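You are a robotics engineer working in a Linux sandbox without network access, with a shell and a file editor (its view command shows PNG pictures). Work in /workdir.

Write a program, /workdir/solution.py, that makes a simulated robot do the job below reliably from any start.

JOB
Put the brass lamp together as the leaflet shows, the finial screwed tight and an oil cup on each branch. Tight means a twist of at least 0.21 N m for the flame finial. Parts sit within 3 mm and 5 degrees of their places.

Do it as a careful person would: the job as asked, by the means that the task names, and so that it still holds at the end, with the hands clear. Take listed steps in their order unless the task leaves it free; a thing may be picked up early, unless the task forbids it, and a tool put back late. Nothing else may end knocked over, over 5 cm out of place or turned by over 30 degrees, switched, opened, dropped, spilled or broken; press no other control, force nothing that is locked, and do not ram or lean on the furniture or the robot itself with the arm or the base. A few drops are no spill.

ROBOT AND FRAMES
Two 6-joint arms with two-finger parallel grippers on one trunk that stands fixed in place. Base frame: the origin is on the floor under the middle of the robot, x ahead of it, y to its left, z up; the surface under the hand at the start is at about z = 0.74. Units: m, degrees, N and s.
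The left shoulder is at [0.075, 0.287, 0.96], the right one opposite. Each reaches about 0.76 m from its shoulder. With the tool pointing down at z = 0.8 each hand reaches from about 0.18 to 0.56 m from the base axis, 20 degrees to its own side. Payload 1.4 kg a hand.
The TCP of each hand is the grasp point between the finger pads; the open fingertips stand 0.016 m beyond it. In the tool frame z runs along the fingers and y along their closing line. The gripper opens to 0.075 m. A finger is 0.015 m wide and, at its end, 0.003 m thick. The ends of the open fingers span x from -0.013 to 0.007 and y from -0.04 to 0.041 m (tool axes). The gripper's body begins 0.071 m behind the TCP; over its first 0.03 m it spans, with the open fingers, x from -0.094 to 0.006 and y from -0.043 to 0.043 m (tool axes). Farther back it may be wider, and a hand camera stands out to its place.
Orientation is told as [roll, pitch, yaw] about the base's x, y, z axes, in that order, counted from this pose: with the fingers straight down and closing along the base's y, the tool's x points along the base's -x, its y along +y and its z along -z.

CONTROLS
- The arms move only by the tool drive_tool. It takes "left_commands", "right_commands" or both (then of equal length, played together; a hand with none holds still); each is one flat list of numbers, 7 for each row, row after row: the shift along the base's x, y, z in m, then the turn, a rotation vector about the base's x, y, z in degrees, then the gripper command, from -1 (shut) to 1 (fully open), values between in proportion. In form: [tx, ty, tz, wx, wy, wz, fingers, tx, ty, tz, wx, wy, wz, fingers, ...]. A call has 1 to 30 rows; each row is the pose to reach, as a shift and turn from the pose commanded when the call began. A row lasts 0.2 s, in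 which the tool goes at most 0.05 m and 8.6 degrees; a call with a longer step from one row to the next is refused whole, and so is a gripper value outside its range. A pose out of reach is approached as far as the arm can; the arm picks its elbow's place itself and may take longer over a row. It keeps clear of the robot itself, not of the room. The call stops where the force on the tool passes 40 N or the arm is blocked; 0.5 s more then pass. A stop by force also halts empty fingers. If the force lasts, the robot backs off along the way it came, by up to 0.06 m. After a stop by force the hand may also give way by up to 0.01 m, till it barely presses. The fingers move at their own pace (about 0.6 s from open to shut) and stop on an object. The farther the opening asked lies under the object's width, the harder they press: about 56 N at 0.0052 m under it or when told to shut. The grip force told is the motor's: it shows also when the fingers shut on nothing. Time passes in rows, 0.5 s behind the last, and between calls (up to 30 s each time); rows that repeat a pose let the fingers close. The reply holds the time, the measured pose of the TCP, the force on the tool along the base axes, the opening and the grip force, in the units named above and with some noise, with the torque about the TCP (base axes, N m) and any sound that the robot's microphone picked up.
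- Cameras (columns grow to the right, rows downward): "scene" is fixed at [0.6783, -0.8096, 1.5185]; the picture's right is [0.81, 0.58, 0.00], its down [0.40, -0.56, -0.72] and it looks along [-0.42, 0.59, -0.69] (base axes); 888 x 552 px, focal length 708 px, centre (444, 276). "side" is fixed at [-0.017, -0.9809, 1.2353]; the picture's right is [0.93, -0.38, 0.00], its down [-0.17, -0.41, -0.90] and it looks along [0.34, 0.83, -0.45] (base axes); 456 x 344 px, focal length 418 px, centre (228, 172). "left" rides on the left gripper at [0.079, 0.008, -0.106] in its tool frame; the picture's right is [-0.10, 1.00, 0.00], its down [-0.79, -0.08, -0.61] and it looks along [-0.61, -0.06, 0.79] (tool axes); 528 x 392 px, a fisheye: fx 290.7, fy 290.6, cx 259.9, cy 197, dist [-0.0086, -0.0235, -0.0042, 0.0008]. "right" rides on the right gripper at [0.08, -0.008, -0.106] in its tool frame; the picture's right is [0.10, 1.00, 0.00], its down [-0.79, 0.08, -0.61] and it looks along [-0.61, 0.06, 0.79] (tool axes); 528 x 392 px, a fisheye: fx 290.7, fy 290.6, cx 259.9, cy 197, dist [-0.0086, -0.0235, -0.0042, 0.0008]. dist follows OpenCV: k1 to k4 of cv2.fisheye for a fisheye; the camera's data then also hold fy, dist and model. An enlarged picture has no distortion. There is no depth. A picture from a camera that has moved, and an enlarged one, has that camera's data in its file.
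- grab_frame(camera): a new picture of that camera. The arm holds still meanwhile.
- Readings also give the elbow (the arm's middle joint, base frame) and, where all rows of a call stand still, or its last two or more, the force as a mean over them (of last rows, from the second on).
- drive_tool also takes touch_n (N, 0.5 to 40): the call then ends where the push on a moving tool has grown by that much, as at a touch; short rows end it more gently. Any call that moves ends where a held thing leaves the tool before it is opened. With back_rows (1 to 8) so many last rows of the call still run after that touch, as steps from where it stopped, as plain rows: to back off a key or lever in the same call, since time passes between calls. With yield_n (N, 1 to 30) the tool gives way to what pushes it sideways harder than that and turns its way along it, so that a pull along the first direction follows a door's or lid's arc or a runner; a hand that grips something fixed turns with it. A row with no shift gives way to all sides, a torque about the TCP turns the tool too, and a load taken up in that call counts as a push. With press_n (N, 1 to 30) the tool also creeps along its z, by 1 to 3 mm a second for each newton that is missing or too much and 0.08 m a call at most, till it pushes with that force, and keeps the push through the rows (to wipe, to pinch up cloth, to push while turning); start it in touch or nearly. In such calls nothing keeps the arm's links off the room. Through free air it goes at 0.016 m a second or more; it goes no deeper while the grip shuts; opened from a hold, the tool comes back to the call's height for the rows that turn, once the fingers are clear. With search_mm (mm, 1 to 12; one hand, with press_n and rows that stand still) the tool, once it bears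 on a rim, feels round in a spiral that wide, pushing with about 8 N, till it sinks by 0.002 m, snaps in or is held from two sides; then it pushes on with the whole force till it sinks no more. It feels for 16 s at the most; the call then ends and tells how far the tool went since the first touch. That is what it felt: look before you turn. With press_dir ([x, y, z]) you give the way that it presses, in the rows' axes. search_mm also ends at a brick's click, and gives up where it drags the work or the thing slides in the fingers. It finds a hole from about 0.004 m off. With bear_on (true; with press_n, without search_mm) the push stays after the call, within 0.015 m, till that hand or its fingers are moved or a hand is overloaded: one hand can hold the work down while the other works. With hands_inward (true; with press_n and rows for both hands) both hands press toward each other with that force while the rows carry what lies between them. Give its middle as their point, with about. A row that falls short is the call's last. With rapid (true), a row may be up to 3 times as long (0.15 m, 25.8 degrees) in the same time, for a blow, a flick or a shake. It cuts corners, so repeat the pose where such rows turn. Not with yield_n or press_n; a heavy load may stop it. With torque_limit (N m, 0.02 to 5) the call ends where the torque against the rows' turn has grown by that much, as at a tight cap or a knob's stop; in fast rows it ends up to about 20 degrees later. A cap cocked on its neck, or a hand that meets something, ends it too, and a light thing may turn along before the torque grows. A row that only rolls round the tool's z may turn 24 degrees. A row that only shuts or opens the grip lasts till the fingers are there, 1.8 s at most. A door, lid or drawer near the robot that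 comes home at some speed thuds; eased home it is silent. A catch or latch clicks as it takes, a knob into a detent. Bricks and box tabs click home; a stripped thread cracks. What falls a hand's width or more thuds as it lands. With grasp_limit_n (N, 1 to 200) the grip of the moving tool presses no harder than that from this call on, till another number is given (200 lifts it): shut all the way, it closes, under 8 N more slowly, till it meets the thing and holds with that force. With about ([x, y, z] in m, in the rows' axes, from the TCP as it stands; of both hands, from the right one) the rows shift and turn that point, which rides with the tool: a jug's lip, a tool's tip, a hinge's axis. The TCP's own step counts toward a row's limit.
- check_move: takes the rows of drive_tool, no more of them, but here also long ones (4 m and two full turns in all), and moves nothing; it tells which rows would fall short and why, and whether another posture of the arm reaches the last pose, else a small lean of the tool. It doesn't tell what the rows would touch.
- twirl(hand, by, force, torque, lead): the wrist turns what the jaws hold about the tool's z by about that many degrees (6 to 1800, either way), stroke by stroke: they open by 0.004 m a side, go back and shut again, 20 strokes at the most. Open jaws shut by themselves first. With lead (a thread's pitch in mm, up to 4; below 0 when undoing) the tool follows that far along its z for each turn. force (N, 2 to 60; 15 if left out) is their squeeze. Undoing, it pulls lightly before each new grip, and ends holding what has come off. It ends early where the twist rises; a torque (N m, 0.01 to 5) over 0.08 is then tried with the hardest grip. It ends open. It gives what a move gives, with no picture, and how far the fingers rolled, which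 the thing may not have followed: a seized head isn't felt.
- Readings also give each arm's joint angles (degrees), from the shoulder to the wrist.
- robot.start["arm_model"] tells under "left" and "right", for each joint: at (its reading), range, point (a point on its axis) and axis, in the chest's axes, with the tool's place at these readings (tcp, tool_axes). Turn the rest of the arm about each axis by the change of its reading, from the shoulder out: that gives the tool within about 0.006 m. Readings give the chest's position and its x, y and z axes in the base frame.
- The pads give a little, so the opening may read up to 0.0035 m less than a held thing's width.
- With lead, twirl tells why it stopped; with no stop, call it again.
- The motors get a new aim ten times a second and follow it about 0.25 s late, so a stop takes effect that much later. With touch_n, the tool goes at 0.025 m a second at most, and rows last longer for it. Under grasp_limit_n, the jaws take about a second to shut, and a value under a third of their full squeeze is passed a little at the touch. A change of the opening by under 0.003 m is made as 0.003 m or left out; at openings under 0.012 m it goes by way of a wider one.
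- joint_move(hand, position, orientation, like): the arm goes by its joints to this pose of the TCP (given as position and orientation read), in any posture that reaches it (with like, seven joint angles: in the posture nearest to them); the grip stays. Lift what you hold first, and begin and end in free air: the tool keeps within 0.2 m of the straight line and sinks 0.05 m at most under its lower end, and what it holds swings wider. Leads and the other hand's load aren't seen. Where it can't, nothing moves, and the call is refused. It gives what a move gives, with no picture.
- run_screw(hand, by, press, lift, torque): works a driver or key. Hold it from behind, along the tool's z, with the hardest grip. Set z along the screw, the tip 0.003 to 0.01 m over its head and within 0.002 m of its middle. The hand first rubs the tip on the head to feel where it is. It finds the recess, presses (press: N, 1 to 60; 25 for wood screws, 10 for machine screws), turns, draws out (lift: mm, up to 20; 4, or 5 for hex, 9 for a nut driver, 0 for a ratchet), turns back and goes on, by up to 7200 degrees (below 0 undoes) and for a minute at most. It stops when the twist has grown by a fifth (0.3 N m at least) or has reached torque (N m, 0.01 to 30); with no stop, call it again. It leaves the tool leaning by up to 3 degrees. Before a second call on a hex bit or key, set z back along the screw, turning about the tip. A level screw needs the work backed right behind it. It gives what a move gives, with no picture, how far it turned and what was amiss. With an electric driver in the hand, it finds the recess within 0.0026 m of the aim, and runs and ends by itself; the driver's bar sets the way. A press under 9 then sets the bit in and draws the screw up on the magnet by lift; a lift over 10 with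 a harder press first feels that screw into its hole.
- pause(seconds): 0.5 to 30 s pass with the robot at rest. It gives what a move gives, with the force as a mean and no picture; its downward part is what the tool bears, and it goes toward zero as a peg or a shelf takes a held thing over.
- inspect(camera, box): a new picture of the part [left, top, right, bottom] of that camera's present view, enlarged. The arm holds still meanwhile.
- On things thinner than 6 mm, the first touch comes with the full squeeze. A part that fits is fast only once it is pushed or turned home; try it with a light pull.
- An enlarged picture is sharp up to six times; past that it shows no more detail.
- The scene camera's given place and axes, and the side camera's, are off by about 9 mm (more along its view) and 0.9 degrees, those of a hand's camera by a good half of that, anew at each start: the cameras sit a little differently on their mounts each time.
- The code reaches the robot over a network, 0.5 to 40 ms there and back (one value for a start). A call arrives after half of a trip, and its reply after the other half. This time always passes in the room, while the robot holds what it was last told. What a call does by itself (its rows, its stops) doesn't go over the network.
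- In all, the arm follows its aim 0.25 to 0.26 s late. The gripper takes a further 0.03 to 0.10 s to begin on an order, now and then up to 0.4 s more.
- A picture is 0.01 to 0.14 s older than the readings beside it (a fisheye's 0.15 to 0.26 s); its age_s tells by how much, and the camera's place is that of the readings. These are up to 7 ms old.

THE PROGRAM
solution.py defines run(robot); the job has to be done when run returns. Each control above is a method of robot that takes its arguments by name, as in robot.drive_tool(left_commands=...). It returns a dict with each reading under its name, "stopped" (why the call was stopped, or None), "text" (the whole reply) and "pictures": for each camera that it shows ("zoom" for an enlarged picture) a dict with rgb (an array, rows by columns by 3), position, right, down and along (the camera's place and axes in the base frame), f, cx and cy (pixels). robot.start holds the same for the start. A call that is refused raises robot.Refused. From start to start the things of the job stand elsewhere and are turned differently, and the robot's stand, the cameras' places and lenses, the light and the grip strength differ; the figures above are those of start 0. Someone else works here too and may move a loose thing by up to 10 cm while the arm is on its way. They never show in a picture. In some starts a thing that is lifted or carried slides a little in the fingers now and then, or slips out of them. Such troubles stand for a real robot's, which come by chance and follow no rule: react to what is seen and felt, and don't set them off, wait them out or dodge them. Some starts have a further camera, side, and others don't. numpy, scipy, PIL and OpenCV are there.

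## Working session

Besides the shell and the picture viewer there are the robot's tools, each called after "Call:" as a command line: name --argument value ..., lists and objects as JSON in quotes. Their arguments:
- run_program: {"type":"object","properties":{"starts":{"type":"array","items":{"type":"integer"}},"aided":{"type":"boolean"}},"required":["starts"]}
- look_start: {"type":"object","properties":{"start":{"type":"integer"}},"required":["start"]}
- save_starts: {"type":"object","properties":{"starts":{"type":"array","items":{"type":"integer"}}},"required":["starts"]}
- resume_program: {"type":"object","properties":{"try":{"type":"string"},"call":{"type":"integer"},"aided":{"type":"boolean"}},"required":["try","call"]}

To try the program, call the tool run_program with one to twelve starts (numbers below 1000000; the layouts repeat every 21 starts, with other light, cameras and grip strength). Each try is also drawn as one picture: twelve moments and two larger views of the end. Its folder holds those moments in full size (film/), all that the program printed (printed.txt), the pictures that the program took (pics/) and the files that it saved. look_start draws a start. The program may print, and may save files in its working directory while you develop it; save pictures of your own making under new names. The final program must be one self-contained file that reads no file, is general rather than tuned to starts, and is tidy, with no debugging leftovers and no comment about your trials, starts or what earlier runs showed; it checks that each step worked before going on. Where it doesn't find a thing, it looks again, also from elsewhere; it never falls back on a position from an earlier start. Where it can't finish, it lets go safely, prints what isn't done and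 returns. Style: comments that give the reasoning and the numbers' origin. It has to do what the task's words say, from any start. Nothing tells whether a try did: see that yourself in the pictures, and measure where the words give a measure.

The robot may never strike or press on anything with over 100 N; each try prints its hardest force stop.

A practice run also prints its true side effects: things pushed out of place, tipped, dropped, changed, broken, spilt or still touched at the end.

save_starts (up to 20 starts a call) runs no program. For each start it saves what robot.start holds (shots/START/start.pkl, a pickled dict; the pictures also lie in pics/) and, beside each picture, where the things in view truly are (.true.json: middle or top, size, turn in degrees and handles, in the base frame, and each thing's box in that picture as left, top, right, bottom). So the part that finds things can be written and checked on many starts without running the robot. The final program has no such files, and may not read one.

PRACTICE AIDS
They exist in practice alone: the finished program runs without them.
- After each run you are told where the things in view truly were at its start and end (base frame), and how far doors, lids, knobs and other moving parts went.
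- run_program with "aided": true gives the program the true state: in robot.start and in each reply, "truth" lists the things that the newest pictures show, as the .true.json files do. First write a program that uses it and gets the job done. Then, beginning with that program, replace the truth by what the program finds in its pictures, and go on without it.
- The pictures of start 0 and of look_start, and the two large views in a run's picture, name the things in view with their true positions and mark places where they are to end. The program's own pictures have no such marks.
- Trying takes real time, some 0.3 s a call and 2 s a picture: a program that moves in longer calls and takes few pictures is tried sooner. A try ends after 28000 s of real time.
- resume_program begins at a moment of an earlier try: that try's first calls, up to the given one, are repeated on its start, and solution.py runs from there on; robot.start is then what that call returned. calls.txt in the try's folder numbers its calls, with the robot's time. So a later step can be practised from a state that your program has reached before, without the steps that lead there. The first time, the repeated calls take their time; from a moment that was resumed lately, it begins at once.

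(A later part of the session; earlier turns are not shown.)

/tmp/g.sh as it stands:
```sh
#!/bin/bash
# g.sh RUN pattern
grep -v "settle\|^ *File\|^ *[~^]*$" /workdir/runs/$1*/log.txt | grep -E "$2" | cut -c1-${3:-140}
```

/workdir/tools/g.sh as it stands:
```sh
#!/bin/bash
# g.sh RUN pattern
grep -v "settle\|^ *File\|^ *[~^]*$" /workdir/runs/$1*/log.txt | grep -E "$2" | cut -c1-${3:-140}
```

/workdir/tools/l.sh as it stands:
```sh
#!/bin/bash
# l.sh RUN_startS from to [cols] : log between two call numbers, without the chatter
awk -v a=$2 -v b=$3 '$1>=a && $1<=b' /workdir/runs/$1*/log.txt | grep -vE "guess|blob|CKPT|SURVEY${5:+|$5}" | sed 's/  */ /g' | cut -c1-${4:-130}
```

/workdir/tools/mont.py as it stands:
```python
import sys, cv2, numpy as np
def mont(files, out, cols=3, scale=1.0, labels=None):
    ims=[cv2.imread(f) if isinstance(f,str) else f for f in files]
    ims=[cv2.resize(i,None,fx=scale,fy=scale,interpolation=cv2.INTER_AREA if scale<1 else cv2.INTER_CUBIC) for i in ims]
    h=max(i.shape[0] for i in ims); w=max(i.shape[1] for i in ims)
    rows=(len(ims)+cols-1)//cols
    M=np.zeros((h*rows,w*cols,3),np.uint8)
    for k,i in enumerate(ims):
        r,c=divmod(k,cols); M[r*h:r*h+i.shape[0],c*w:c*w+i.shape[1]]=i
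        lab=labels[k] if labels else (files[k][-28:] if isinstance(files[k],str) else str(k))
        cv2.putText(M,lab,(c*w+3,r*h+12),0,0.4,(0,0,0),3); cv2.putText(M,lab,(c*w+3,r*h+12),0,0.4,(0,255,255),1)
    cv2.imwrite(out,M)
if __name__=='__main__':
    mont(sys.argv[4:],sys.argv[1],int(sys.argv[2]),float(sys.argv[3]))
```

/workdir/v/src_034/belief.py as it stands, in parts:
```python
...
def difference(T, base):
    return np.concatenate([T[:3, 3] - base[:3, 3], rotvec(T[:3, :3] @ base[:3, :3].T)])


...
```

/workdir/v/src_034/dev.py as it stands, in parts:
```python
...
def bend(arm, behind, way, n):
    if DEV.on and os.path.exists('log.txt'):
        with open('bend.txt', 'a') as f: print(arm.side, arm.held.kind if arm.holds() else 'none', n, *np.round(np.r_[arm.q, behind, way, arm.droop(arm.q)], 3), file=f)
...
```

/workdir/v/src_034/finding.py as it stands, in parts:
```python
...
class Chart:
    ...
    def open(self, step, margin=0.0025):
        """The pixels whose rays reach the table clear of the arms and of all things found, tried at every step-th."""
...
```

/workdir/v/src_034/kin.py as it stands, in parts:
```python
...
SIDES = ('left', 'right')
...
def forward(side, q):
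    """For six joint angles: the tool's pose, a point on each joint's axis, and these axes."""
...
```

```bash
cd /workdir; tools/l.sh 034_start105 1805 1885 170
```

```text
1805 PLAN cup 0.38 ('right', np.int64(910), np.int64(54)) 0
1811 fit#686 right cup q 0.95 sur 4 share 1.00 [-2.8 -0.4 0.6] 
1813 settle [-2.1 1.4 -1.1 0.6 -0.8 -5.3] [ 2. 4.4 -7. -0.9 6.8 3.3]
1814 fit#687 right cup q 0.95 sur 1 share 1.00 [-0.5 0.4 0.2] 
1816 settle [ 0.9 -1.8 0.5 -3. -3.7 -2.9] [ 2.6 4.3 -6.2 -0.6 6.8 3.3]
1818 settle [ 0.5 -0.6 0.2 -0.8 -1. -3.3] [ 2.6 4.3 -5.8 -0.6 6.8 3.3]
1818 before close [-0.5 0.6 -0.2 0.8 1. 3.3]
1819 closed 42.6 46.6
1822 fit#688 right cup q 0.94 sur 4 share 0.82 [ 0.2 -1.4 -0.1] 
1822 in hand 42.6 [-0.5 -1.2 -0.2 0. -0.4 2.5]
1824 face left -108 20 0.27
1829 fit#689 right cup q 0.98 sur 0 share 0.82 [-0.2 0.1 0.1] 
1830 fit#690 left cup q 0.98 sur 0 share 0.47 [0.3 0.2 0.1] 
1830 fit#691 left branch q 0.95 sur 1 share 0.75 [-0.6 -0.3 -0.3] 
1831 fit#692 scene branch q 1.00 sur 0 share 0.26 [-0.4 0. 0. ] 
1831 off [ 0.5 -1.7 27.8 0.7 1.2 0.4] sd [ 6.3 12.3 6.3 5.5 5.9 6.3]
1833 settle [-1.5 0.3 -0.9 -1.7 -0.7 -1.2] [-0.1 7. -7. 4.3 2.6 -4.4]
1834 settle [-1.3 0.2 -0.8 -1.7 -0.9 -1.2] [-0.7 7. -7. 5. 2.6 -5.3]
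1835 settle [-1.4 0. -0.6 -1.6 -1. -0.4] [-1.3 7. -7. 5.7 2.6 -6. ]
1836 settle [-2. 0.1 -1.1 -0.9 3. 2.7] [-1.3 7. -7. 6.2 2.6 -6. ]
1837 fit#693 right cup q 0.97 sur 0 share 0.80 [ 0. -0. 0.] 
1838 fit#694 left cup q 0.96 sur 3 share 0.39 [-0.6 0.6 -0.7] 
1838 fit#695 left branch q 0.98 sur 0 share 0.71 [-0.1 -0.2 -0.2] 
1839 fit#696 scene branch q 1.00 sur 0 share 0.25 [ 0. -0. -0.] 
1839 off [ 2. 0.1 12.7 0.2 -0.2 -0.2] sd [ 5.3 11.6 6.1 5.1 5.8 5.6]
1840 settle [-0.8 -0.3 0.2 -3. 0.4 2.9] [-1.3 7. -7. 6.2 2.6 -6. ]
1841 fit#697 right cup q 0.96 sur 0 share 0.78 [ 0. -0. 0.] 
1842 fit#698 left cup q 0.94 sur 1 share 0.36 [ 0. -0.2 0.1] 
1842 fit#699 left branch q 0.99 sur 0 share 0.71 [-0. -0.2 -0.1] 
1843 fit#700 scene branch q 1.00 sur 0 share 0.26 [-0. 0. -0.] 
1843 off [ 1.3 -0.2 12. 0.4 0. -0.2] sd [ 5. 11.4 6.1 5. 5.6 5.2]
1844 fit#701 right cup q 0.94 sur 0 share 0.78 [-0. -0. -0.] 
1845 fit#702 left cup q 0.96 sur 0 share 0.38 [-0. -0.1 -0. ] 
1845 fit#703 left branch q 0.99 sur 0 share 0.71 [-0. -0.1 -0.1] 
1846 fit#704 scene branch q 0.99 sur 0 share 0.24 [-0. -0. -0.] 
1846 off [ 1.3 -0.1 12. 0.5 0.1 -0.3] sd [ 4.8 11.1 6.1 4.9 5.6 5.1]
1847 fit#705 right cup q 0.95 sur 0 share 0.78 [ 0. -0. -0.] 
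1848 fit#706 left cup q 0.97 sur 0 share 0.37 [-0. -0.1 -0. ] 
1848 fit#707 left branch q 0.99 sur 0 share 0.71 [-0. -0.1 -0. ] 
1849 fit#708 scene branch q 0.99 sur 0 share 0.24 [-0. 0. -0.] 
1849 off [ 1.3 -0.1 12. 0.6 0.1 -0.3] sd [ 4.7 10.9 6.1 4.9 5.5 5.1]
1851 sink 4.98 0.0 [ 3.5 0.6 8.2 0.4 -0.3 -0.1] [ 0.5 -0.6 0.6]
1853 sink 1.25 0.0 [ 3.5 1.1 8. 0.4 -0.4 -0.1] [ 0.3 -0.2 2.6]
1854 sink 1.25 2.0 [ 3.9 0.7 7.8 0.3 -0.8 -0.1] [ 1.2 -0.2 4. ]
1856 sink 1.25 3.5 [ 3.9 0.9 7.6 0.6 -0.6 -0.1] [ 0.4 -0.1 4. ]
1858 sink 1.25 3.5 [ 4.1 0.5 7.8 0.2 -0.7 -0.1] [ 0.4 -1.4 3.1]
1860 lift 10.79 6.21 [ 0.3 -0.4 -1. ]
1862 lift 11.66 -5.45 [-1. -0.2 -1.1]
1863 fit#709 right cup q 0.95 sur 0 share 0.82 [-0.2 0. -0. ] 
1863 fit#710 right branch q 1.00 sur 0 share 0.20 [ 0.3 0.1 -0.2] 
1864 fit#711 left cup q 0.99 sur 0 share 0.45 [ 0.1 -0.4 -0.4] 
1864 fit#712 left branch q 0.98 sur 0 share 0.74 [ 0. -0.1 -0.1] 
1864 off [ 7.9 0.2 30.4 0.5 -0.9 -0.8] sd [4. 5.8 3.4 5.3 6. 7.9]
1866 settle [-3.1 -0.2 -1.9 -1.3 5.6 2.9] [-1.9 7. -7. 6.4 2.6 -6. ]
1868 blocked [-3.1 -0.4 -1.5 -0.9 5.1 2.7] [-0.1 0.1 0.4]
1869 fit#713 right cup q 0.94 sur 0 share 0.79 [ 0. -0.1 -0. ] 
1870 fit#714 left cup q 0.97 sur 1 share 0.39 [-0.4 0. -0.3] 
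1870 fit#715 left branch q 0.97 sur 0 share 0.72 [-0. -0. 0.1] 
1871 fit#716 scene branch q 1.00 sur 0 share 0.26 [ 0. 0. -0.1] 
1871 off [ 3.2 -0. 13.2 0.2 -0.3 -0.2] sd [4.5 8.3 5.6 5.1 5.6 6.3]
1873 settle [-2.3 -0.2 -1.4 -3.2 6.4 1.4] [-1.3 7. -7. 6.2 2.6 -6. ]
1874 settle [-0.8 0.3 -0. -0.9 0.4 2.1] [-1.3 7. -7. 6.2 2.6 -6. ]
1875 fit#717 right cup q 0.95 sur 0 share 0.79 [-0. -0. 0.] 
1876 fit#718 left cup q 0.97 sur 1 share 0.36 [ 0.1 -0. -0.3] 
1876 fit#719 left branch q 0.94 sur 0 share 0.71 [-0. -0. -0.] 
1877 fit#720 scene branch q 1.00 sur 0 share 0.25 [-0. -0. 0.] 
1877 off [ 1.2 -0.8 11.8 0.2 -0.1 -0.1] sd [4.4 9. 5.6 5. 5.6 5.9]
1878 fit#721 right cup q 0.96 sur 0 share 0.79 [-0. -0. 0.] 
1879 fit#722 left cup q 0.94 sur 0 share 0.36 [-0. -0.1 -0.1] 
1879 fit#723 left branch q 0.96 sur 0 share 0.71 [ 0. -0. -0.1] 
1880 fit#724 scene branch q 1.00 sur 0 share 0.25 [-0. -0. 0.] 
1880 off [ 1.2 -0.9 11.8 0.3 -0. -0.1] sd [4.3 9.1 5.6 4.9 5.6 5.7]
1881 settle [-0.9 0.3 -1.1 -2.2 1. -0.7] [-1.9 7. -7. 6.6 2.1 -6.6]
1882 settle [-1.5 -0.1 -1.5 -2.6 3.3 1.4] [-2.4 7. -7. 6.6 2.1 -6.8]
1883 settle [-1.5 -0.2 -1.5 -2.5 3.4 1.5] [-2.4 7. -7. 6.6 2.1 -6.8]
1884 settle [-1.5 -0.2 -1.5 -2.5 3.4 1.5] [-2.4 7. -7. 6.6 2.1 -6.8]
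1885 fit#725 right cup q 0.94 sur 0 share 0.79 [ 0. -0. 0.] 
```

```bash
cd /workdir; cat > tools/sagstat.py <<'E'
import sys,glob,numpy as np
np.set_printoptions(precision=2,suppress=True,linewidth=170)
F=np.array([0.27,0.23,0.23,0.22,0.16,0.15])
for d in sorted(glob.glob('/workdir/runs/%s_*'%sys.argv[1])):
    L=[l.split() for l in open(d+'/bend.txt')]
    for side in ('left','right'):
        A=np.array([[float(x) for x in l[2:]] for l in L if l[0]==side and int(l[2])>4])
        q,b,w=A[:,1:7],A[:,7:13],A[:,13:19]; s=b+F*w
        print(d[-8:],side[0],len(A),'mean',s.mean(0),'sd',s.std(0),'max',np.abs(s).max(0))
E
python3 tools/sagstat.py 034; grep "^right" runs/034_start105/bend.txt | awk '$2=="cup"' | head -30 | cut -c1-200
```

```text
start100 l 45 mean [-0.05 -0.03  0.03  0.03 -0.04 -0.03] sd [0.13 0.25 0.27 0.34 0.16 0.21] max [0.39 0.55 0.58 1.01 0.4  0.5 ]
start100 r 79 mean [ 0.05 -0.03  0.18 -0.2  -0.01  0.11] sd [0.11 0.24 0.28 0.31 0.17 0.19] max [0.3  0.76 1.06 0.93 0.46 0.62]
start101 l 89 mean [-0.08  0.03  0.07  0.01 -0.03  0.14] sd [0.11 0.29 0.39 0.4  0.27 0.22] max [0.29 0.8  1.26 0.86 0.7  0.84]
start101 r 54 mean [ 0.04 -0.12  0.5  -0.56  0.11  0.17] sd [0.12 0.28 0.42 0.48 0.17 0.2 ] max [0.29 0.66 1.31 1.6  0.44 0.69]
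start103 l 32 mean [ 0.01 -0.08  0.04 -0.1  -0.01 -0.01] sd [0.12 0.26 0.47 0.39 0.13 0.2 ] max [0.31 0.75 2.   1.19 0.38 0.35]
start103 r 103 mean [-0.02  0.03 -0.11  0.07  0.07 -0.  ] sd [0.15 0.26 0.34 0.34 0.2  0.2 ] max [0.43 1.06 1.4  1.23 0.47 0.46]
start105 l 90 mean [ 0.08 -0.01  0.64 -0.61  0.09  0.06] sd [0.16 0.37 0.45 0.39 0.22 0.25] max [0.66 0.98 1.6  1.78 0.6  0.65]
start105 r 70 mean [ 0.    0.52 -0.61  0.03  0.43 -0.17] sd [0.41 0.61 0.85 0.85 0.41 0.63] max [1.44 1.65 3.29 2.35 1.22 1.9 ]
start109 l 94 mean [ 0.02 -0.04  0.14 -0.09 -0.02 -0.  ] sd [0.08 0.27 0.33 0.32 0.17 0.2 ] max [0.2  0.75 1.2  0.83 0.47 0.56]
start109 r 46 mean [ 0.02  0.01  0.06 -0.07 -0.05  0.02] sd [0.09 0.19 0.19 0.25 0.16 0.12] max [0.32 0.41 0.44 0.61 0.32 0.27]
start114 l 55 mean [ 0.03 -0.03  0.24 -0.23 -0.05  0.01] sd [0.16 0.21 0.23 0.26 0.18 0.23] max [0.43 0.55 0.7  0.87 0.43 0.59]
start114 r 81 mean [-0.07 -0.11 -0.08 -0.05  0.02  0.31] sd [0.18 0.32 0.34 0.41 0.34 0.36] max [0.44 0.92 1.08 1.57 0.7  1.2 ]
start125 l 53 mean [-0.1   0.09  0.09 -0.13  0.09  0.1 ] sd [0.15 0.27 0.35 0.34 0.21 0.18] max [0.46 0.73 1.31 0.87 0.63 0.48]
start125 r 90 mean [-0.28 -0.27  0.38 -0.2  -0.37 -0.28] sd [0.21 0.35 0.51 0.58 0.33 0.28] max [0.82 1.54 2.52 1.56 1.24 1.35]
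_start94 l 79 mean [ 0.03 -0.09  0.15 -0.05 -0.05  0.06] sd [0.12 0.32 0.5  0.38 0.19 0.22] max [0.4  0.88 2.1  0.97 0.51 0.48]
_start94 r 50 mean [-0.02 -0.07  0.08  0.02 -0.06 -0.09] sd [0.13 0.35 0.52 0.42 0.16 0.21] max [0.34 0.93 2.06 1.18 0.55 0.64]
_start95 l 87 mean [-0.14 -0.03  0.11 -0.18  0.04 -0.07] sd [0.2  0.3  0.41 0.35 0.25 0.22] max [0.84 0.86 1.2  0.85 0.91 0.62]
_start95 r 62 mean [-0.01 -0.12  0.09 -0.12 -0.01  0.11] sd [0.13 0.26 0.31 0.34 0.22 0.21] max [0.35 0.68 0.85 0.82 0.57 0.62]
_start96 l 77 mean [-0.16 -0.22 -0.1   0.36 -0.17 -0.15] sd [0.13 0.36 0.46 0.45 0.2  0.22] max [0.45 0.91 1.09 1.8  0.87 0.71]
_start96 r 48 mean [ 0.19  0.2  -0.49  0.61  0.32  0.01] sd [0.15 0.3  0.39 0.52 0.36 0.23] max [0.44 0.73 1.41 1.84 0.96 0.8 ]
_start97 l 54 mean [-0.   -0.05  0.02 -0.09 -0.02  0.07] sd [0.11 0.43 0.23 0.39 0.3  0.21] max [0.34 2.67 0.51 1.93 1.86 0.82]
_start97 r 73 mean [ 0.02 -0.08  0.23 -0.28  0.01  0.19] sd [0.08 0.29 0.4  0.38 0.15 0.22] max [0.21 0.7  1.37 1.29 0.35 0.77]
_start98 l 46 mean [-0.07 -0.02  0.21 -0.18 -0.   -0.1 ] sd [0.19 0.35 0.37 0.36 0.16 0.26] max [0.7  0.9  1.45 1.08 0.49 1.04]
_start98 r 77 mean [ 0.02 -0.09  0.05  0.07  0.03  0.07] sd [0.12 0.32 0.42 0.38 0.19 0.25] max [0.43 1.3  1.55 0.82 0.57 0.91]
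right cup 6 -46.892 24.066 111.298 36.622 86.266 -29.976 0.488 0.651 -0.498 0.018 0.625 0.221 -0.3 -1.0 -1.0 1.0 -0.042 -0.297 0.0 0.16 0.106 -0.011 -0.028 0.0
right cup 13 18.323 8.995 104.677 63.706 94.278 53.892 -0.257 1.102 -0.639 0.175 0.053 -0.647 1.0 -1.0 -1.0 1.0 1.0 1.0 0.0 0.139 0.119 -0.048 0.088 0.001
right cup 2 19.012 9.049 107.984 59.514 95.276 54.914 -0.386 1.061 -1.37 0.757 0.025 -0.74 1.0 -0.503 1.0 -1.0 1.0 1.0 0.0 0.14 0.119 -0.031 0.077 -0.0
right cup 1 19.035 9.041 108.017 59.491 95.278 54.937 -0.444 1.154 -1.374 0.843 0.005 -0.82 1.0 -1.0 1.0 -1.0 0.813 1.0 0.0 0.14 0.119 -0.031 0.077 -0.0
right cup 1 19.054 9.082 108.015 59.458 95.282 55.011 -0.495 1.202 -1.376 0.895 0.008 -0.843 1.0 -1.0 1.0 -1.0 0.813 1.0 0.0 0.14 0.119 -0.03 0.077 -0.0
right cup 1 19.054 8.976 108.006 59.394 95.4 55.176 -0.535 1.098 -1.385 0.899 0.133 -0.742 0.952 -1.0 1.0 -1.0 0.782 1.0 0.0 0.14 0.12 -0.027 0.076 -0.0
right cup 1 19.054 8.976 108.2 59.331 95.37 55.102 -0.363 1.012 -1.032 0.493 -0.002 -0.381 0.542 -0.822 1.0 0.159 0.732 -0.96 0.0 0.14 0.119 -0.029 0.076 -0.0
right cup 2 19.277 9.352 107.41 59.557 95.854 54.463 -0.555 0.712 -1.545 0.889 0.207 -0.458 1.0 1.0 1.0 -1.0 0.385 -1.0 0.0 0.141 0.12 -0.028 0.069 0.0
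right cup 1 19.315 9.379 107.425 59.519 95.857 54.501 -0.547 1.186 -1.628 0.953 0.35 -0.515 0.929 -1.0 1.0 -0.975 -0.289 -0.157 0.0 0.141 0.12 -0.028 0.069 0.0
right cup 1 19.315 9.277 107.498 59.537 95.85 54.392 -0.504 0.983 -1.325 0.452 0.171 -0.576 0.878 -1.0 1.0 0.469 0.254 -0.424 0.0 0.141 0.12 -0.028 0.069 0.0
right cup 1 19.315 9.333 107.752 59.592 95.862 54.435 -0.515 0.861 -1.052 0.457 0.154 -0.65 0.904 -0.278 1.0 0.573 0.373 0.326 0.0 0.14 0.119 -0.035 0.069 0.001
right cup 1 19.438 9.34 107.431 59.927 96.001 54.424 -0.555 0.754 -0.899 0.51 -0.012 -0.917 1.0 -0.124 -0.321 1.0 1.0 1.0 0.0 0.14 0.119 -0.035 0.067 0.002
right cup 1 19.467 9.334 107.359 59.882 96.034 54.579 -0.588 0.749 -1.271 0.923 0.011 -0.847 1.0 -0.147 1.0 -0.843 0.757 1.0 0.0 0.141 0.119 -0.033 0.067 0.001
right cup 1 19.485 9.341 107.35 59.885 96.035 54.596 -0.546 0.754 -1.311 0.943 0.06 -0.712 0.759 -0.123 1.0 -0.766 0.497 0.175 0.0 0.141 0.119 -0.033 0.067 0.001
right cup 1 19.485 9.341 107.35 59.885 96.035 54.596 -0.506 0.767 -1.314 0.952 0.069 -0.675 0.624 -0.177 1.0 -0.798 0.465 -0.004 0.0 0.141 0.119 -0.033 0.067 0.001
right cup 2 19.579 9.518 107.445 59.602 96.029 54.491 -0.571 1.039 -1.186 0.757 0.079 -0.802 1.0 -0.716 1.0 -1.0 1.0 1.0 0.0 0.141 0.119 -0.033 0.067 0.001
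right cup 1 19.579 9.401 107.554 59.878 95.975 54.386 -0.345 1.009 -1.138 0.729 0.306 -0.674 0.186 -1.0 1.0 0.432 -0.437 -0.326 0.0 0.14 0.118 -0.038 0.068 0.002
right cup 2 19.602 9.52 106.893 60.212 95.948 54.501 -0.334 0.772 -1.755 1.341 0.17 -0.612 0.119 0.332 1.0 -1.0 0.189 0.074 0.0 0.141 0.119 -0.034 0.068 0.001
right cup 1 19.602 9.535 107.017 59.499 95.909 54.557 -0.325 1.025 -1.68 0.976 0.184 -0.419 0.137 -0.819 1.0 -1.0 0.002 -0.637 0.0 0.142 0.12 -0.023 0.069 -0.0
right cup 1 19.602 9.505 107.142 60.073 96.013 54.642 -0.296 0.842 -1.39 0.6 0.229 -0.326 0.068 -0.455 1.0 1.0 0.321 -0.851 0.0 0.141 0.119 -0.035 0.067 0.002
right cup 1 19.602 9.592 107.095 60.081 95.927 54.555 -0.251 0.857 -1.421 1.111 0.278 -0.337 -0.039 -0.188 1.0 -1.0 -0.456 -1.0 0.0 0.141 0.119 -0.036 0.068 0.002
right cup 1 19.602 9.646 107.146 59.806 96.173 54.578 -0.257 1.047 -1.374 0.948 0.445 -0.268 -0.023 -0.777 1.0 -1.0 0.09 -0.929 0.0 0.141 0.119 -0.033 0.065 0.002
right cup 1 19.602 9.639 107.297 59.831 95.926 54.538 -0.245 1.107 -1.221 0.66 0.385 -0.288 -0.053 -1.0 1.0 0.318 -1.0 -1.0 0.0 0.141 0.119 -0.036 0.068 0.002
right cup 1 19.602 9.617 107.304 59.809 96.146 54.524 -0.552 1.201 -1.331 0.94 0.21 -0.441 0.678 -1.0 1.0 -0.562 0.761 -0.297 0.0 0.141 0.119 -0.035 0.066 0.002
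right cup 1 19.687 9.601 107.245 59.754 96.175 54.603 -0.484 1.192 -1.4 0.903 0.453 -0.393 0.721 -1.0 1.0 -0.556 -0.642 -0.148 0.0 0.141 0.119 -0.033 0.065 0.002
right cup 1 19.687 9.558 107.39 59.48 96.054 54.513 -0.311 1.149 -1.261 0.542 0.403 -0.392 0.106 -1.0 1.0 -0.181 -0.965 -0.708 0.0 0.141 0.119 -0.03 0.067 0.001
right cup 1 19.687 9.573 107.334 59.826 96.146 54.536 -0.305 1.162 -1.309 0.609 0.367 -0.455 0.092 -1.0 1.0 1.0 -0.158 -0.127 0.0 0.141 0.119 -0.035 0.066 0.002
right cup 1 19.687 9.605 107.264 59.72 96.169 54.501 -0.217 1.257 -1.413 1.008 0.354 -0.403 -0.118 -1.0 1.0 -0.895 -0.346 -0.493 0.0 0.141 0.119 -0.033 0.065 0.002
right cup 1 19.687 9.612 107.256 59.718 96.166 54.463 -0.221 1.272 -1.43 0.925 0.38 -0.465 -0.11 -1.0 1.0 -0.393 -0.505 -0.295 0.0 0.141 0.119 -0.033 0.065 0.002
right cup 1 19.687 9.601 107.316 59.585 96.108 54.443 -0.209 1.262 -1.371 0.773 0.322 -0.531 -0.138 -1.0 1.0 -0.336 -0.505 -0.017 0.0 0.141 0.119 -0.032 0.066 0.001
```

```bash
cd /workdir; grep -h "held thing left" runs/034_start105/log.txt | head -2; sed -n 184,190p runs/034_start105/calls.txt | cut -c1-300; python3 - <<'E'
import numpy as np,sys
sys.path.insert(0,'src')
from kin import *
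np.set_printoptions(precision=1,suppress=True,linewidth=170)
from belief import difference
F=np.array([0.27,0.23,0.23,0.22,0.16,0.15])
for run in ('105','96'):
  L=[l.split() for l in open('runs/034_start%s/bend.txt'%run)]
  for side in SIDES:
    A=np.array([[float(x) for x in l[2:]] for l in L if l[0]==side and int(l[2])>4])
    q,b,w=A[:,1:7],A[:,7:13],A[:,13:19]; s=b+F*w
    D=np.array([difference(forward(side,qq)[0],forward(side,qq-ss)[0]) for qq,ss in zip(q,s)])*[1e3,1e3,1e3,573,573,573]
    print(run,side)
    for k in range(0,len(D),10): print('  ',k,D[k:k+10].mean(0),D[k:k+10].std(0))
E
```

```text
 186 trouble passed over: the right arm was stopped: stopped in row 9 (right hand): the held thing left the tool; the commanded pose is now the measured one
184 167.9 s drive_tool
185 167.9 s check_move
186 171.7 s drive_tool
187 172.9 s drive_tool
188 174.2 s drive_tool
189 174.3 s check_move
190 176.2 s drive_tool
105 left
   0 [-0.8 -0.3 -1.1  0.2  0.6 -0.3] [1.  0.8 1.6 2.  1.9 1.2]
   10 [-1.6  0.4 -3.   0.5  1.3 -0. ] [0.6 1.2 1.  1.6 1.2 1.8]
   20 [-0.5  0.  -2.9  0.9  1.5 -0.5] [1.3 0.9 0.9 1.7 2.3 1. ]
   30 [-0.4  0.4 -2.7  0.5  1.  -0.1] [0.4 0.6 1.6 2.1 2.2 2.3]
   40 [-1.   0.5 -2.9  1.5  0.6  0.5] [1.2 0.8 1.2 1.5 2.  0.9]
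   50 [-0.5  0.7 -2.5  0.9 -1.  -1.1] [0.4 0.6 0.7 1.6 1.1 0.9]
   60 [-0.4  0.7 -2.3  0.8 -1.1 -0.5] [0.4 0.6 0.4 1.  1.  1.1]
   70 [-0.6  0.1 -3.1  0.6 -0.7 -0.2] [0.6 0.6 0.8 2.  1.1 1.2]
   80 [-0.1 -0.4 -2.8  0.4 -0.2  1.5] [1.5 0.8 1.8 2.6 2.3 1.4]
105 right
   0 [ 0.6 -0.9 -0.6 -1.9  1.2 -1.3] [1.3 1.3 1.3 3.6 2.1 2.5]
   10 [ 2.6 -1.5  0.4 -2.3 -3.8 -0.7] [1.6 1.3 0.9 4.4 4.1 5.5]
   20 [ 3.  -1.4 -0.5 -4.3  2.5 -0.9] [1.4 1.4 1.1 1.6 4.9 4.3]
   30 [ 3.1 -2.  -0.4 -4.3  1.5 -0.8] [1.2 0.9 1.3 2.9 3.7 3.7]
   40 [ 3.2 -2.1 -0.2 -5.   0.7  0.8] [1.1 1.1 1.1 2.6 4.5 4. ]
   50 [ 3.7 -2.   0.6 -3.2  3.8  3.1] [1.4 0.8 0.7 2.7 4.5 5.2]
   60 [ 3.7 -1.9 -0.1 -4.  -0.   1.5] [0.8 1.1 0.9 2.6 5.  4.2]
96 left
   0 [-0.1  1.3  1.2 -0.1  1.2  0.5] [0.7 1.1 1.  0.9 1.2 1.4]
   10 [-0.6  0.7  2.   0.8  2.3 -1.2] [1.2 0.6 1.5 2.  2.8 2.9]
   20 [ 0.1  0.6  1.4 -0.3  1.3 -0.4] [0.8 0.8 0.9 1.8 2.4 1.7]
   30 [-0.2  1.2  0.8 -0.3  2.6  0.1] [0.8 0.5 1.4 1.9 2.5 1.6]
   40 [-0.2  1.7  2.  -1.4  0.5 -1.4] [0.3 0.4 0.4 0.9 1.3 1.4]
   50 [-0.2  1.8  2.  -1.4  0.7 -1.1] [0.5 0.3 0.5 1.6 1.4 1.2]
   60 [-0.1  1.   1.8 -1.   1.3  0.8] [0.7 0.5 1.1 2.3 1.  1.6]
   70 [-0.6  0.9  1.9 -2.2  1.3  0.5] [0.8 1.1 1.8 2.8 1.3 1.7]
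96 right
   0 [ 0.1  0.9  0.3 -2.2 -0.2 -0.2] [0.8 0.8 1.5 2.1 3.4 1.1]
   10 [-0.1  0.2 -0.2 -4.   1.8 -0.6] [1.1 0.9 1.3 2.5 2.8 1. ]
   20 [ 0.1  0.6 -0.4  0.3  4.5  0.5] [0.7 0.8 1.5 4.3 2.7 2.4]
   30 [-0.   0.7  0.5 -0.8  3.9 -0.5] [0.8 0.4 1.  4.4 3.1 1.7]
   40 [-0.1  0.5  0.1 -3.1  2.   0.1] [0.6 0.6 0.7 4.2 3.8 1.3]
```

```bash
cd /workdir; tools/l.sh 034_start103 1262 1302 150 "guess" | head -50; echo; tools/l.sh 034_start95 1110 1160 150 "guess" | head -60
```

```text
1263 fit#407 scene foot q 0.86 sur 0 share 0.57 [ 0. -0.1 0. ] 
1264 fit#408 scene bowl q 0.90 sur 1 share 0.82 [ 0.6 -0.6 0.7] 
1265 fit#409 scene dish q 0.97 sur 0 share 0.54 [-0.1 0.2 -0.4] 
1266 fit#410 scene ring q 0.98 sur 1 share 0.25 [0.2 0.2 0.1] 
1266 fit#411 scene branch q 1.00 sur 0 share 0.31 [-0. -0.3 0. ] 
1266 fit#412 scene branch q 0.96 sur 0 share 0.66 [-0.1 -0.1 -0.1] 
1266 fit#413 scene branch q 0.77 sur 0 share 0.30 [0. 0. 0.] 
1270 fit#414 scene foot q 0.80 sur 0 share 0.57 [ 0. -0. -0.1] 
1271 fit#415 scene bowl q 0.90 sur 1 share 0.82 [ 0.2 -0.7 0.5] 
1272 fit#416 scene dish q 0.96 sur 0 share 0.54 [-0.1 0.1 -0.3] 
1274 fit#417 scene branch q 1.00 sur 0 share 0.32 [-0. 0. 0.] 
1276 fit#418 scene cup! q 0.81 sur 1 share 1.00 [ 0.9 0.1 -0. ] 
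1276 FOUND cup scene at [ 31.6 -62.9 74. ] 60
1276 PLAN cup 0.55 ('right', np.int64(1159), np.int64(9)) 0
1280 fit#419 right cup q 0.38 sur 10 share 1.00 [-0.4 3.8 -2.4] REJECTED
1280 fit#420 right cup+ q 0.40 sur 7 share 1.00 [-0.6 3.7 -2.8] REJECTED
1280 fit#421 right cup+ q 0.53 sur 13 share 1.00 [-5.9 8.1 -9.3] REJECTED
1280 TROUBLE the cup is not where it was
1286 fit#422 scene foot q 0.83 sur 0 share 0.57 [-0. -0. -0.] 
1287 fit#423 scene bowl q 0.90 sur 1 share 0.82 [ 0.4 -0.6 0.6] 
1288 fit#424 scene dish q 0.97 sur 0 share 0.53 [-0.1 0.1 -0.2] 
1289 fit#425 scene ring q 0.98 sur 0 share 0.25 [0.2 0.1 0. ] 
1289 fit#426 scene branch q 0.97 sur 0 share 0.33 [ 0. -0.2 -0. ] 
1289 fit#427 scene branch q 0.96 sur 0 share 0.66 [-0.1 -0. -0. ] 
1289 fit#428 scene branch q 0.78 sur 0 share 0.29 [ 0.1 0. -0. ] 
1291 fit#429 scene foot q 0.80 sur 0 share 0.57 [ 0. -0. -0.] 
1292 fit#430 scene bowl q 0.91 sur 1 share 0.82 [ 0.2 -0.7 0.5] 
1293 fit#431 scene dish q 0.97 sur 0 share 0.54 [-0.1 0.1 -0.2] 
1295 fit#432 scene branch q 0.97 sur 0 share 0.32 [ 0. 0. -0.] 
1297 fit#433 scene cup! q 0.78 sur 0 share 1.00 [ 0.9 0.1 -0. ] 
1297 FOUND cup scene at [ 31.6 -62.9 74. ] 59
1297 PLAN cup 0.69 ('right', np.int64(295), np.int64(0)) 0
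1301 fit#434 right cup q 0.28 sur 9 share 1.00 [-0.7 -4.8 -1.1] REJECTED
1301 fit#435 right cup+ q 0.31 sur 6 share 1.00 [-1.1 -4.5 -1.9] REJECTED
1301 fit#436 right cup+ q 0.32 sur 16 share 1.00 [-14.9 -1.7 -7.2] REJECTED
1301 TROUBLE the cup is not where it was

1110 TROUBLE the left arm was stopped: stopped in row 6 (left hand): the held thing left the tool; the commanded pose is now the measured one
1121 fit#352 scene foot q 0.96 sur 1 share 0.54 [-2.1 0.6 -0. ] 
1122 fit#353 scene bowl q 0.82 sur 6 share 0.83 [-0.5 -0.9 0.2] 
1123 fit#354 scene dish q 0.96 sur 1 share 0.75 [ 0.1 -0. -0. ] 
1124 fit#355 scene ring q 0.94 sur 1 share 0.30 [ 0.1 0.2 -0.1] 
1124 fit#356 scene branch q 0.98 sur 0 share 0.82 [-0. -0. 0.2] 
1124 fit#357 scene branch q 0.94 sur 0 share 0.85 [-0. 0. -0.] 
1124 fit#358 scene branch q 0.85 sur 1 share 0.82 [-0.1 0.1 -0.2] 
1126 fit#359 scene foot q 0.96 sur 0 share 0.53 [-0. 0. -0.1] 
1127 fit#360 scene bowl q 0.84 sur 3 share 0.83 [-0.6 -0.5 0. ] 
1128 fit#361 scene dish q 0.96 sur 0 share 0.75 [ 0.1 -0. -0. ] 
1129 fit#362 scene branch q 0.94 sur 0 share 0.81 [0.1 0.1 0.1] 
1131 fit#363 scene cup! q 0.68 sur 1 share 1.00 [-1.7 1.5 -0. ] 
1131 FOUND cup scene at [ 41. -23.7 74. ] 50
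1131 PLAN cup 0.23 ('right', np.int64(1201), np.int64(35)) 0
1135 fit#364 right cup q 0.55 sur 1 share 1.00 [1.1 0.1 0.2] REJECTED
1135 fit#365 right cup+ q 0.63 sur 8 share 1.00 [ 4.1 -3.5 -2. ] REJECTED
1135 fit#366 right cup+ q 0.64 sur 3 share 1.00 [ 2.9 -2.7 -4.4] REJECTED
1135 TROUBLE the cup is not where it was
1141 fit#367 scene foot q 0.96 sur 0 share 0.53 [-0.1 0.2 -0. ] 
1142 fit#368 scene bowl q 0.85 sur 2 share 0.83 [-0.5 -0.5 -0. ] 
1143 fit#369 scene dish q 0.96 sur 0 share 0.75 [ 0.1 -0.1 -0. ] 
1144 fit#370 scene ring q 0.96 sur 0 share 0.29 [ 0.1 0.1 -0. ] 
1144 fit#371 scene branch q 0.96 sur 0 share 0.81 [-0.1 -0.1 0.1] 
1144 fit#372 scene branch q 0.93 sur 0 share 0.85 [ 0. 0. -0.] 
1144 fit#373 scene branch q 0.85 sur 0 share 0.82 [0. 0.1 0. ] 
1146 fit#374 scene foot q 0.96 sur 0 share 0.53 [-0. -0. -0.1] 
1147 fit#375 scene bowl q 0.83 sur 1 share 0.83 [-0.4 -0.5 -0.1] 
1148 fit#376 scene dish q 0.96 sur 0 share 0.75 [ 0.1 -0. -0. ] 
1149 fit#377 scene branch q 0.93 sur 0 share 0.81 [0. 0.1 0.1] 
1151 fit#378 scene cup! q 0.68 sur 0 share 1.00 [-0.8 1.4 -0. ] 
1151 FOUND cup scene at [ 41. -23.8 74. ] 49
1151 PLAN cup 0.26 ('right', np.int64(5), np.int64(42)) 0
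1155 fit#379 right cup q 0.57 sur 3 share 1.00 [-1.5 0.1 -1.8] REJECTED
1155 fit#380 right cup+ q 0.58 sur 6 share 1.00 [ 1.1 -3. 2.8] REJECTED
1155 fit#381 right cup+ q 0.61 sur 2 share 1.00 [ 1.5 -3.2 2.8] REJECTED
1155 TROUBLE the cup is not where it was
1160 fit#382 scene foot q 0.95 sur 0 share 0.53 [-0. 0.1 -0. ] 
```

```bash
cd /workdir; python3 tools/mont.py v/m.png 4 1 runs/034_start103/fits/04{18,19,21,36}.jpg runs/034_start95/fits/03{63,64,66,81}.jpg; tools/g.sh 034_start95 "FOUND cup|PLAN cup|TROUBLE|seated cup|cup!" 120 | tail -50
```

```text
1151    fit#378 scene cup! q 0.68 sur 0 share 1.00 [-0.8  1.4 -0. ] 
1151 FOUND cup scene at [ 41.  -23.8  74. ] 49
1151 PLAN cup 0.26 ('right', np.int64(5), np.int64(42)) 0
1155 TROUBLE the cup is not where it was
1170    fit#393 scene cup! q 0.68 sur 1 share 1.00 [-1.7  1.4 -0. ] 
1170 FOUND cup scene at [ 41.  -23.7  74. ] 49
1170 PLAN cup 0.23 ('right', np.int64(293), np.int64(38)) 0
1207 seated cup [-0.2 -0.2 -0.1] 0.12
1208 PLAN cup 0.35 ('left', np.int64(626), np.int64(45)) 0
1250 seated cup [-0.1 -0.3 -0.2] 0.46
1251 PLAN cup 0.35 ('right', np.int64(292), np.int64(36)) 0
1294 seated cup [-0.2  0.3 -0.4] 0.95
1295 PLAN cup 1.82 ('left', np.int64(697), np.int64(7)) 0
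1301 TROUBLE the cup is not where it was
1319    fit#455 scene cup! q 0.70 sur 0 share 1.00 [-0.8  1.3 -0. ] 
1319 FOUND cup scene at [ 41.  -23.8  74. ] 48
1319 PLAN cup 2.25 ('left', np.int64(148), np.int64(23)) 0
1329 TROUBLE the cup is not where it was
1350    fit#473 scene cup! q 0.71 sur 0 share 1.00 [-0.7  1.3 -0. ] 
1350 FOUND cup scene at [ 41.  -23.7  74. ] 49
1350 PLAN cup 2.6 ('left', np.int64(1832), np.int64(2)) 0
1356 TROUBLE the cup is not where it was
1373    fit#488 scene cup! q 0.69 sur 0 share 1.00 [-0.7  1.3 -0. ] 
1373 FOUND cup scene at [ 41.  -23.8  74. ] 48
1373 PLAN cup 2.62 ('right', np.int64(1582), np.int64(2)) 0
1378 TROUBLE the cup is not where it was
1395    fit#503 scene cup! q 0.69 sur 1 share 1.00 [-1.7  1.4 -0. ] 
1395 FOUND cup scene at [ 41.  -23.7  74. ] 50
1395 PLAN cup 2.63 ('right', np.int64(1582), np.int64(2)) 0
1399 TROUBLE the cup is not where it was
1414    fit#518 scene cup! q 0.69 sur 1 share 1.00 [-1.   0.3 -0. ] 
1414 FOUND cup scene at [ 41.  -23.8  74. ] 49
1414 PLAN cup 2.64 ('right', np.int64(1582), np.int64(2)) 0
1418 TROUBLE the cup is not where it was
1433    fit#533 scene cup! q 0.69 sur 1 share 1.00 [-1.   2.2 -0. ] 
1433 FOUND cup scene at [ 41.  -23.8  74. ] 49
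1433 PLAN cup 2.64 ('right', np.int64(1582), np.int64(2)) 0
1437 TROUBLE the cup is not where it was
1453    fit#548 scene cup! q 0.69 sur 0 share 1.00 [-0.6  1.4 -0. ] 
1453 FOUND cup scene at [ 41.  -23.7  74. ] 49
1453 PLAN cup 2.67 ('right', np.int64(1582), np.int64(2)) 0
1468 TROUBLE the fingers missed the cup
1494    fit#570 right cup! q 0.85 sur 4 share 1.00 [-2.3  0.5  0.1] 
1494 FOUND cup right at [ 40.4 -22.8  75.2] 67
1494 PLAN cup 2.11 ('right', np.int64(1157), np.int64(12)) 0
1553 seated cup [ 0.2  0.2 -0.1] 0.2
1562 seated cup [ 0.3  0.4 -0.8] 1.84
1566 seated cup [-0.1 -0.3  0. ] 0.18
1572 seated cup [-0.2  0.8 -0.5] 0.43
1575 seated cup [-0.4 -0.3 -0.1] 0.48
```

View /workdir/v/m.png

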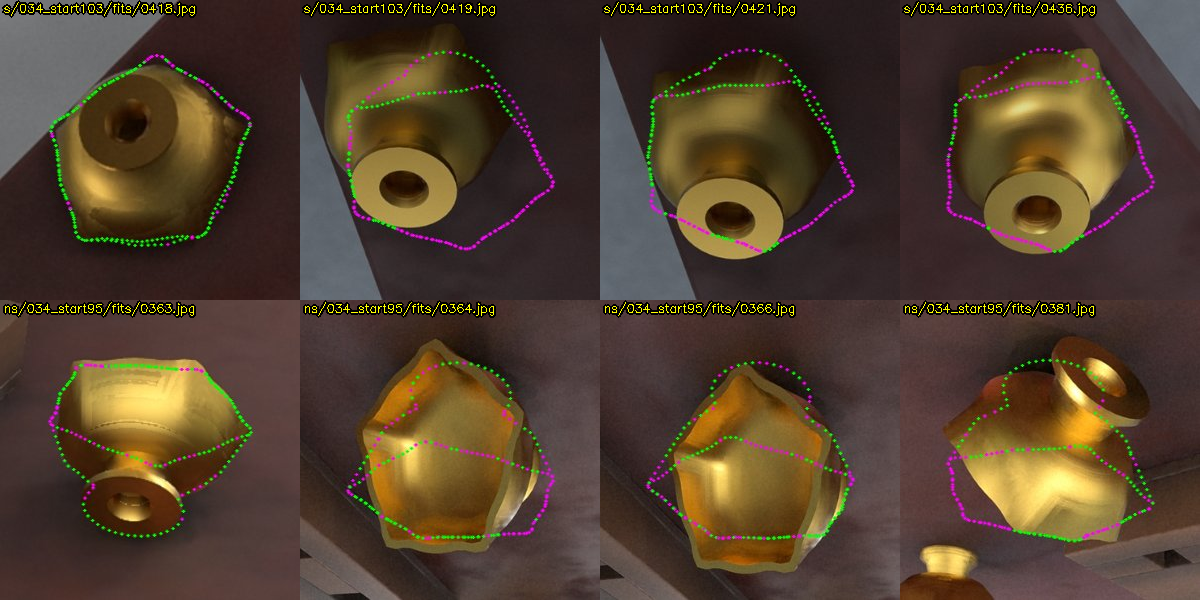

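```bash
cd /workdir; tools/g.sh 034_start103 "fetch|RAKE|RELAY|FOUND cup|put down|rak(ing|ed)|TROUBLE|SOUND" 150 | head -40; tools/l.sh 034_start103 1091 1104 150 | head -20; tools/l.sh 034_start103 1169 1186 150 | head -20; tools/l.sh 034_start103 1246 1262 150 | head -20
```

```text
  23 FOUND cup scene at [ 40.7 -42.9  74. ] 3
  28 FOUND cup scene at [ 56.3 -71.8  74. ] 53
  29 FOUND cup scene at [ 61.3 -32.8  74. ] 44
  31 FOUND cup scene at [ 39.7 -54.6  74. ] 34
  63 fetch dish 0.47
  63 fetch stout 0.34
  63 fetch ring 0.84
  63 fetch slim 0.24
  63 fetch branch 2.06
  63 fetch branch 1.89
  63 fetch branch 1.89
  63 fetch branch 0.32
  63 fetch bowl 0.35
  63 fetch bead 1.19
  63 fetch finial 0.76
  63 fetch cup 0.33
  63 fetch cup 0.83
  63 fetch cup 0.47
  63 fetch cup 0.22
1032 TROUBLE the right arm was stopped: stopped in row 8 (right hand): the held thing left the tool; the commanded pose is now the measured one
1052 FOUND cup scene at [ 36.9 -61.   76.8] 49
1104 TROUBLE the fingers do not get round the cup
1186 TROUBLE the fingers do not get round the cup
1247 RELAY cup inf 0.43 inf None
1247 RAKE cup right [ 40.1 -60.1  75.7] [-0.  -0.6 -0.8] [1. 0. 0.] 80.0
1258    raking [-0.8 -1.2 -2.  -1.2 -2.5 -8.5] [-0.7  1.   0.2]
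1260    raked [-76.6  -1.5  -1.8  -6.7 -14.   -4.6] [ 2.2 -1.2 -0.2]
1276 FOUND cup scene at [ 31.6 -62.9  74. ] 60
1280 TROUBLE the cup is not where it was
1297 FOUND cup scene at [ 31.6 -62.9  74. ] 59
1301 TROUBLE the cup is not where it was
1317 FOUND cup scene at [ 31.6 -62.9  74. ] 59
1321 TROUBLE the cup is not where it was
1338 FOUND cup scene at [ 31.6 -62.9  74. ] 59
1342 TROUBLE the cup is not where it was
1359 FOUND cup scene at [ 31.6 -62.9  74. ] 59
1363 TROUBLE the cup is not where it was
1379 FOUND cup scene at [ 31.6 -62.9  74. ] 58
1383 TROUBLE the cup is not where it was
1400 FOUND cup scene at [ 31.6 -62.9  74. ] 59
1091 PLAN cup 0.63 ('right', np.int64(1201), np.int64(12)) 0
1097 fit#343 right cup q 0.97 sur 2 share 1.00 [ 1. 1.3 -0.1] 
1099 settle [-1.2 0.4 -0.5 -3.7 8.9 -3. ] [ 0.9 -4.8 1.8 -1.9 2.1 2.4]
1100 fit#344 right cup q 0.99 sur 4 share 1.00 [ 0.7 -1.6 -0.5] 
1102 settle [-0.3 0.6 3.2 -2.3 0.5 -5.5] [ 0.4 -2.5 -0.1 -1.3 1.1 -0.6]
1104 blocked [ 1.8 1. 5.5 0.5 -10.4 3.7] [ 0.2 -1. -0.1]
1104 before close [-1.8 -1. -5.5 -0.5 10.4 -3.7]
1104 TROUBLE the fingers do not get round the cup
1169 PLAN cup 1.15 ('right', np.int64(1058), np.int64(37)) 0
1179 fit#382 right cup q 0.90 sur 1 share 1.00 [ 0.2 -1.2 0.3] 
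1181 settle [ 1.4 -0.4 0.3 -2.8 2.4 0. ] [ 1. -6.6 7. -5.4 3.7 -1. ]
1182 fit#383 right cup q 0.96 sur 2 share 1.00 [-0.3 -0.9 -0.7] 
1184 settle [ 0.9 0.5 3. -10.2 -3.7 -0. ] [ 0.4 -2.5 -2. -1.1 2.4 -0.8]
1186 blocked [ 2.6 -3.5 10.9 -17.7 -11.6 -2.8] [ 2.2 -1.3 -0.1]
1186 before close [ -2.6 3.5 -10.9 17.7 11.6 2.8]
1186 TROUBLE the fingers do not get round the cup
1246 fit#404 right branch q 0.88 sur 0 share 0.35 [-0.5 0.2 0. ] 
1246 fit#405 right cup q 0.92 sur 1 share 1.00 [ 0.1 -0.1 0.1] 
1246 witnessed cup [0 1 1]
1246 seated cup [-0.1 0.4 -0.5] 0.62
1247 PLAN cup inf None 0
1247 RELAY cup inf 0.43 inf None
1247 stroke right 0.2 0.0 25.04 [1. 0. 0.]
1247 RAKE cup right [ 40.1 -60.1 75.7] [-0. -0.6 -0.8] [1. 0. 0.] 80.0
1254 fit#406 right cup q 0.90 sur 1 share 1.00 [-0.2 -1. 0.5] 
1258 raking [-0.8 -1.2 -2. -1.2 -2.5 -8.5] [-0.7 1. 0.2]
1260 raked [-76.6 -1.5 -1.8 -6.7 -14. -4.6] [ 2.2 -1.2 -0.2]
```

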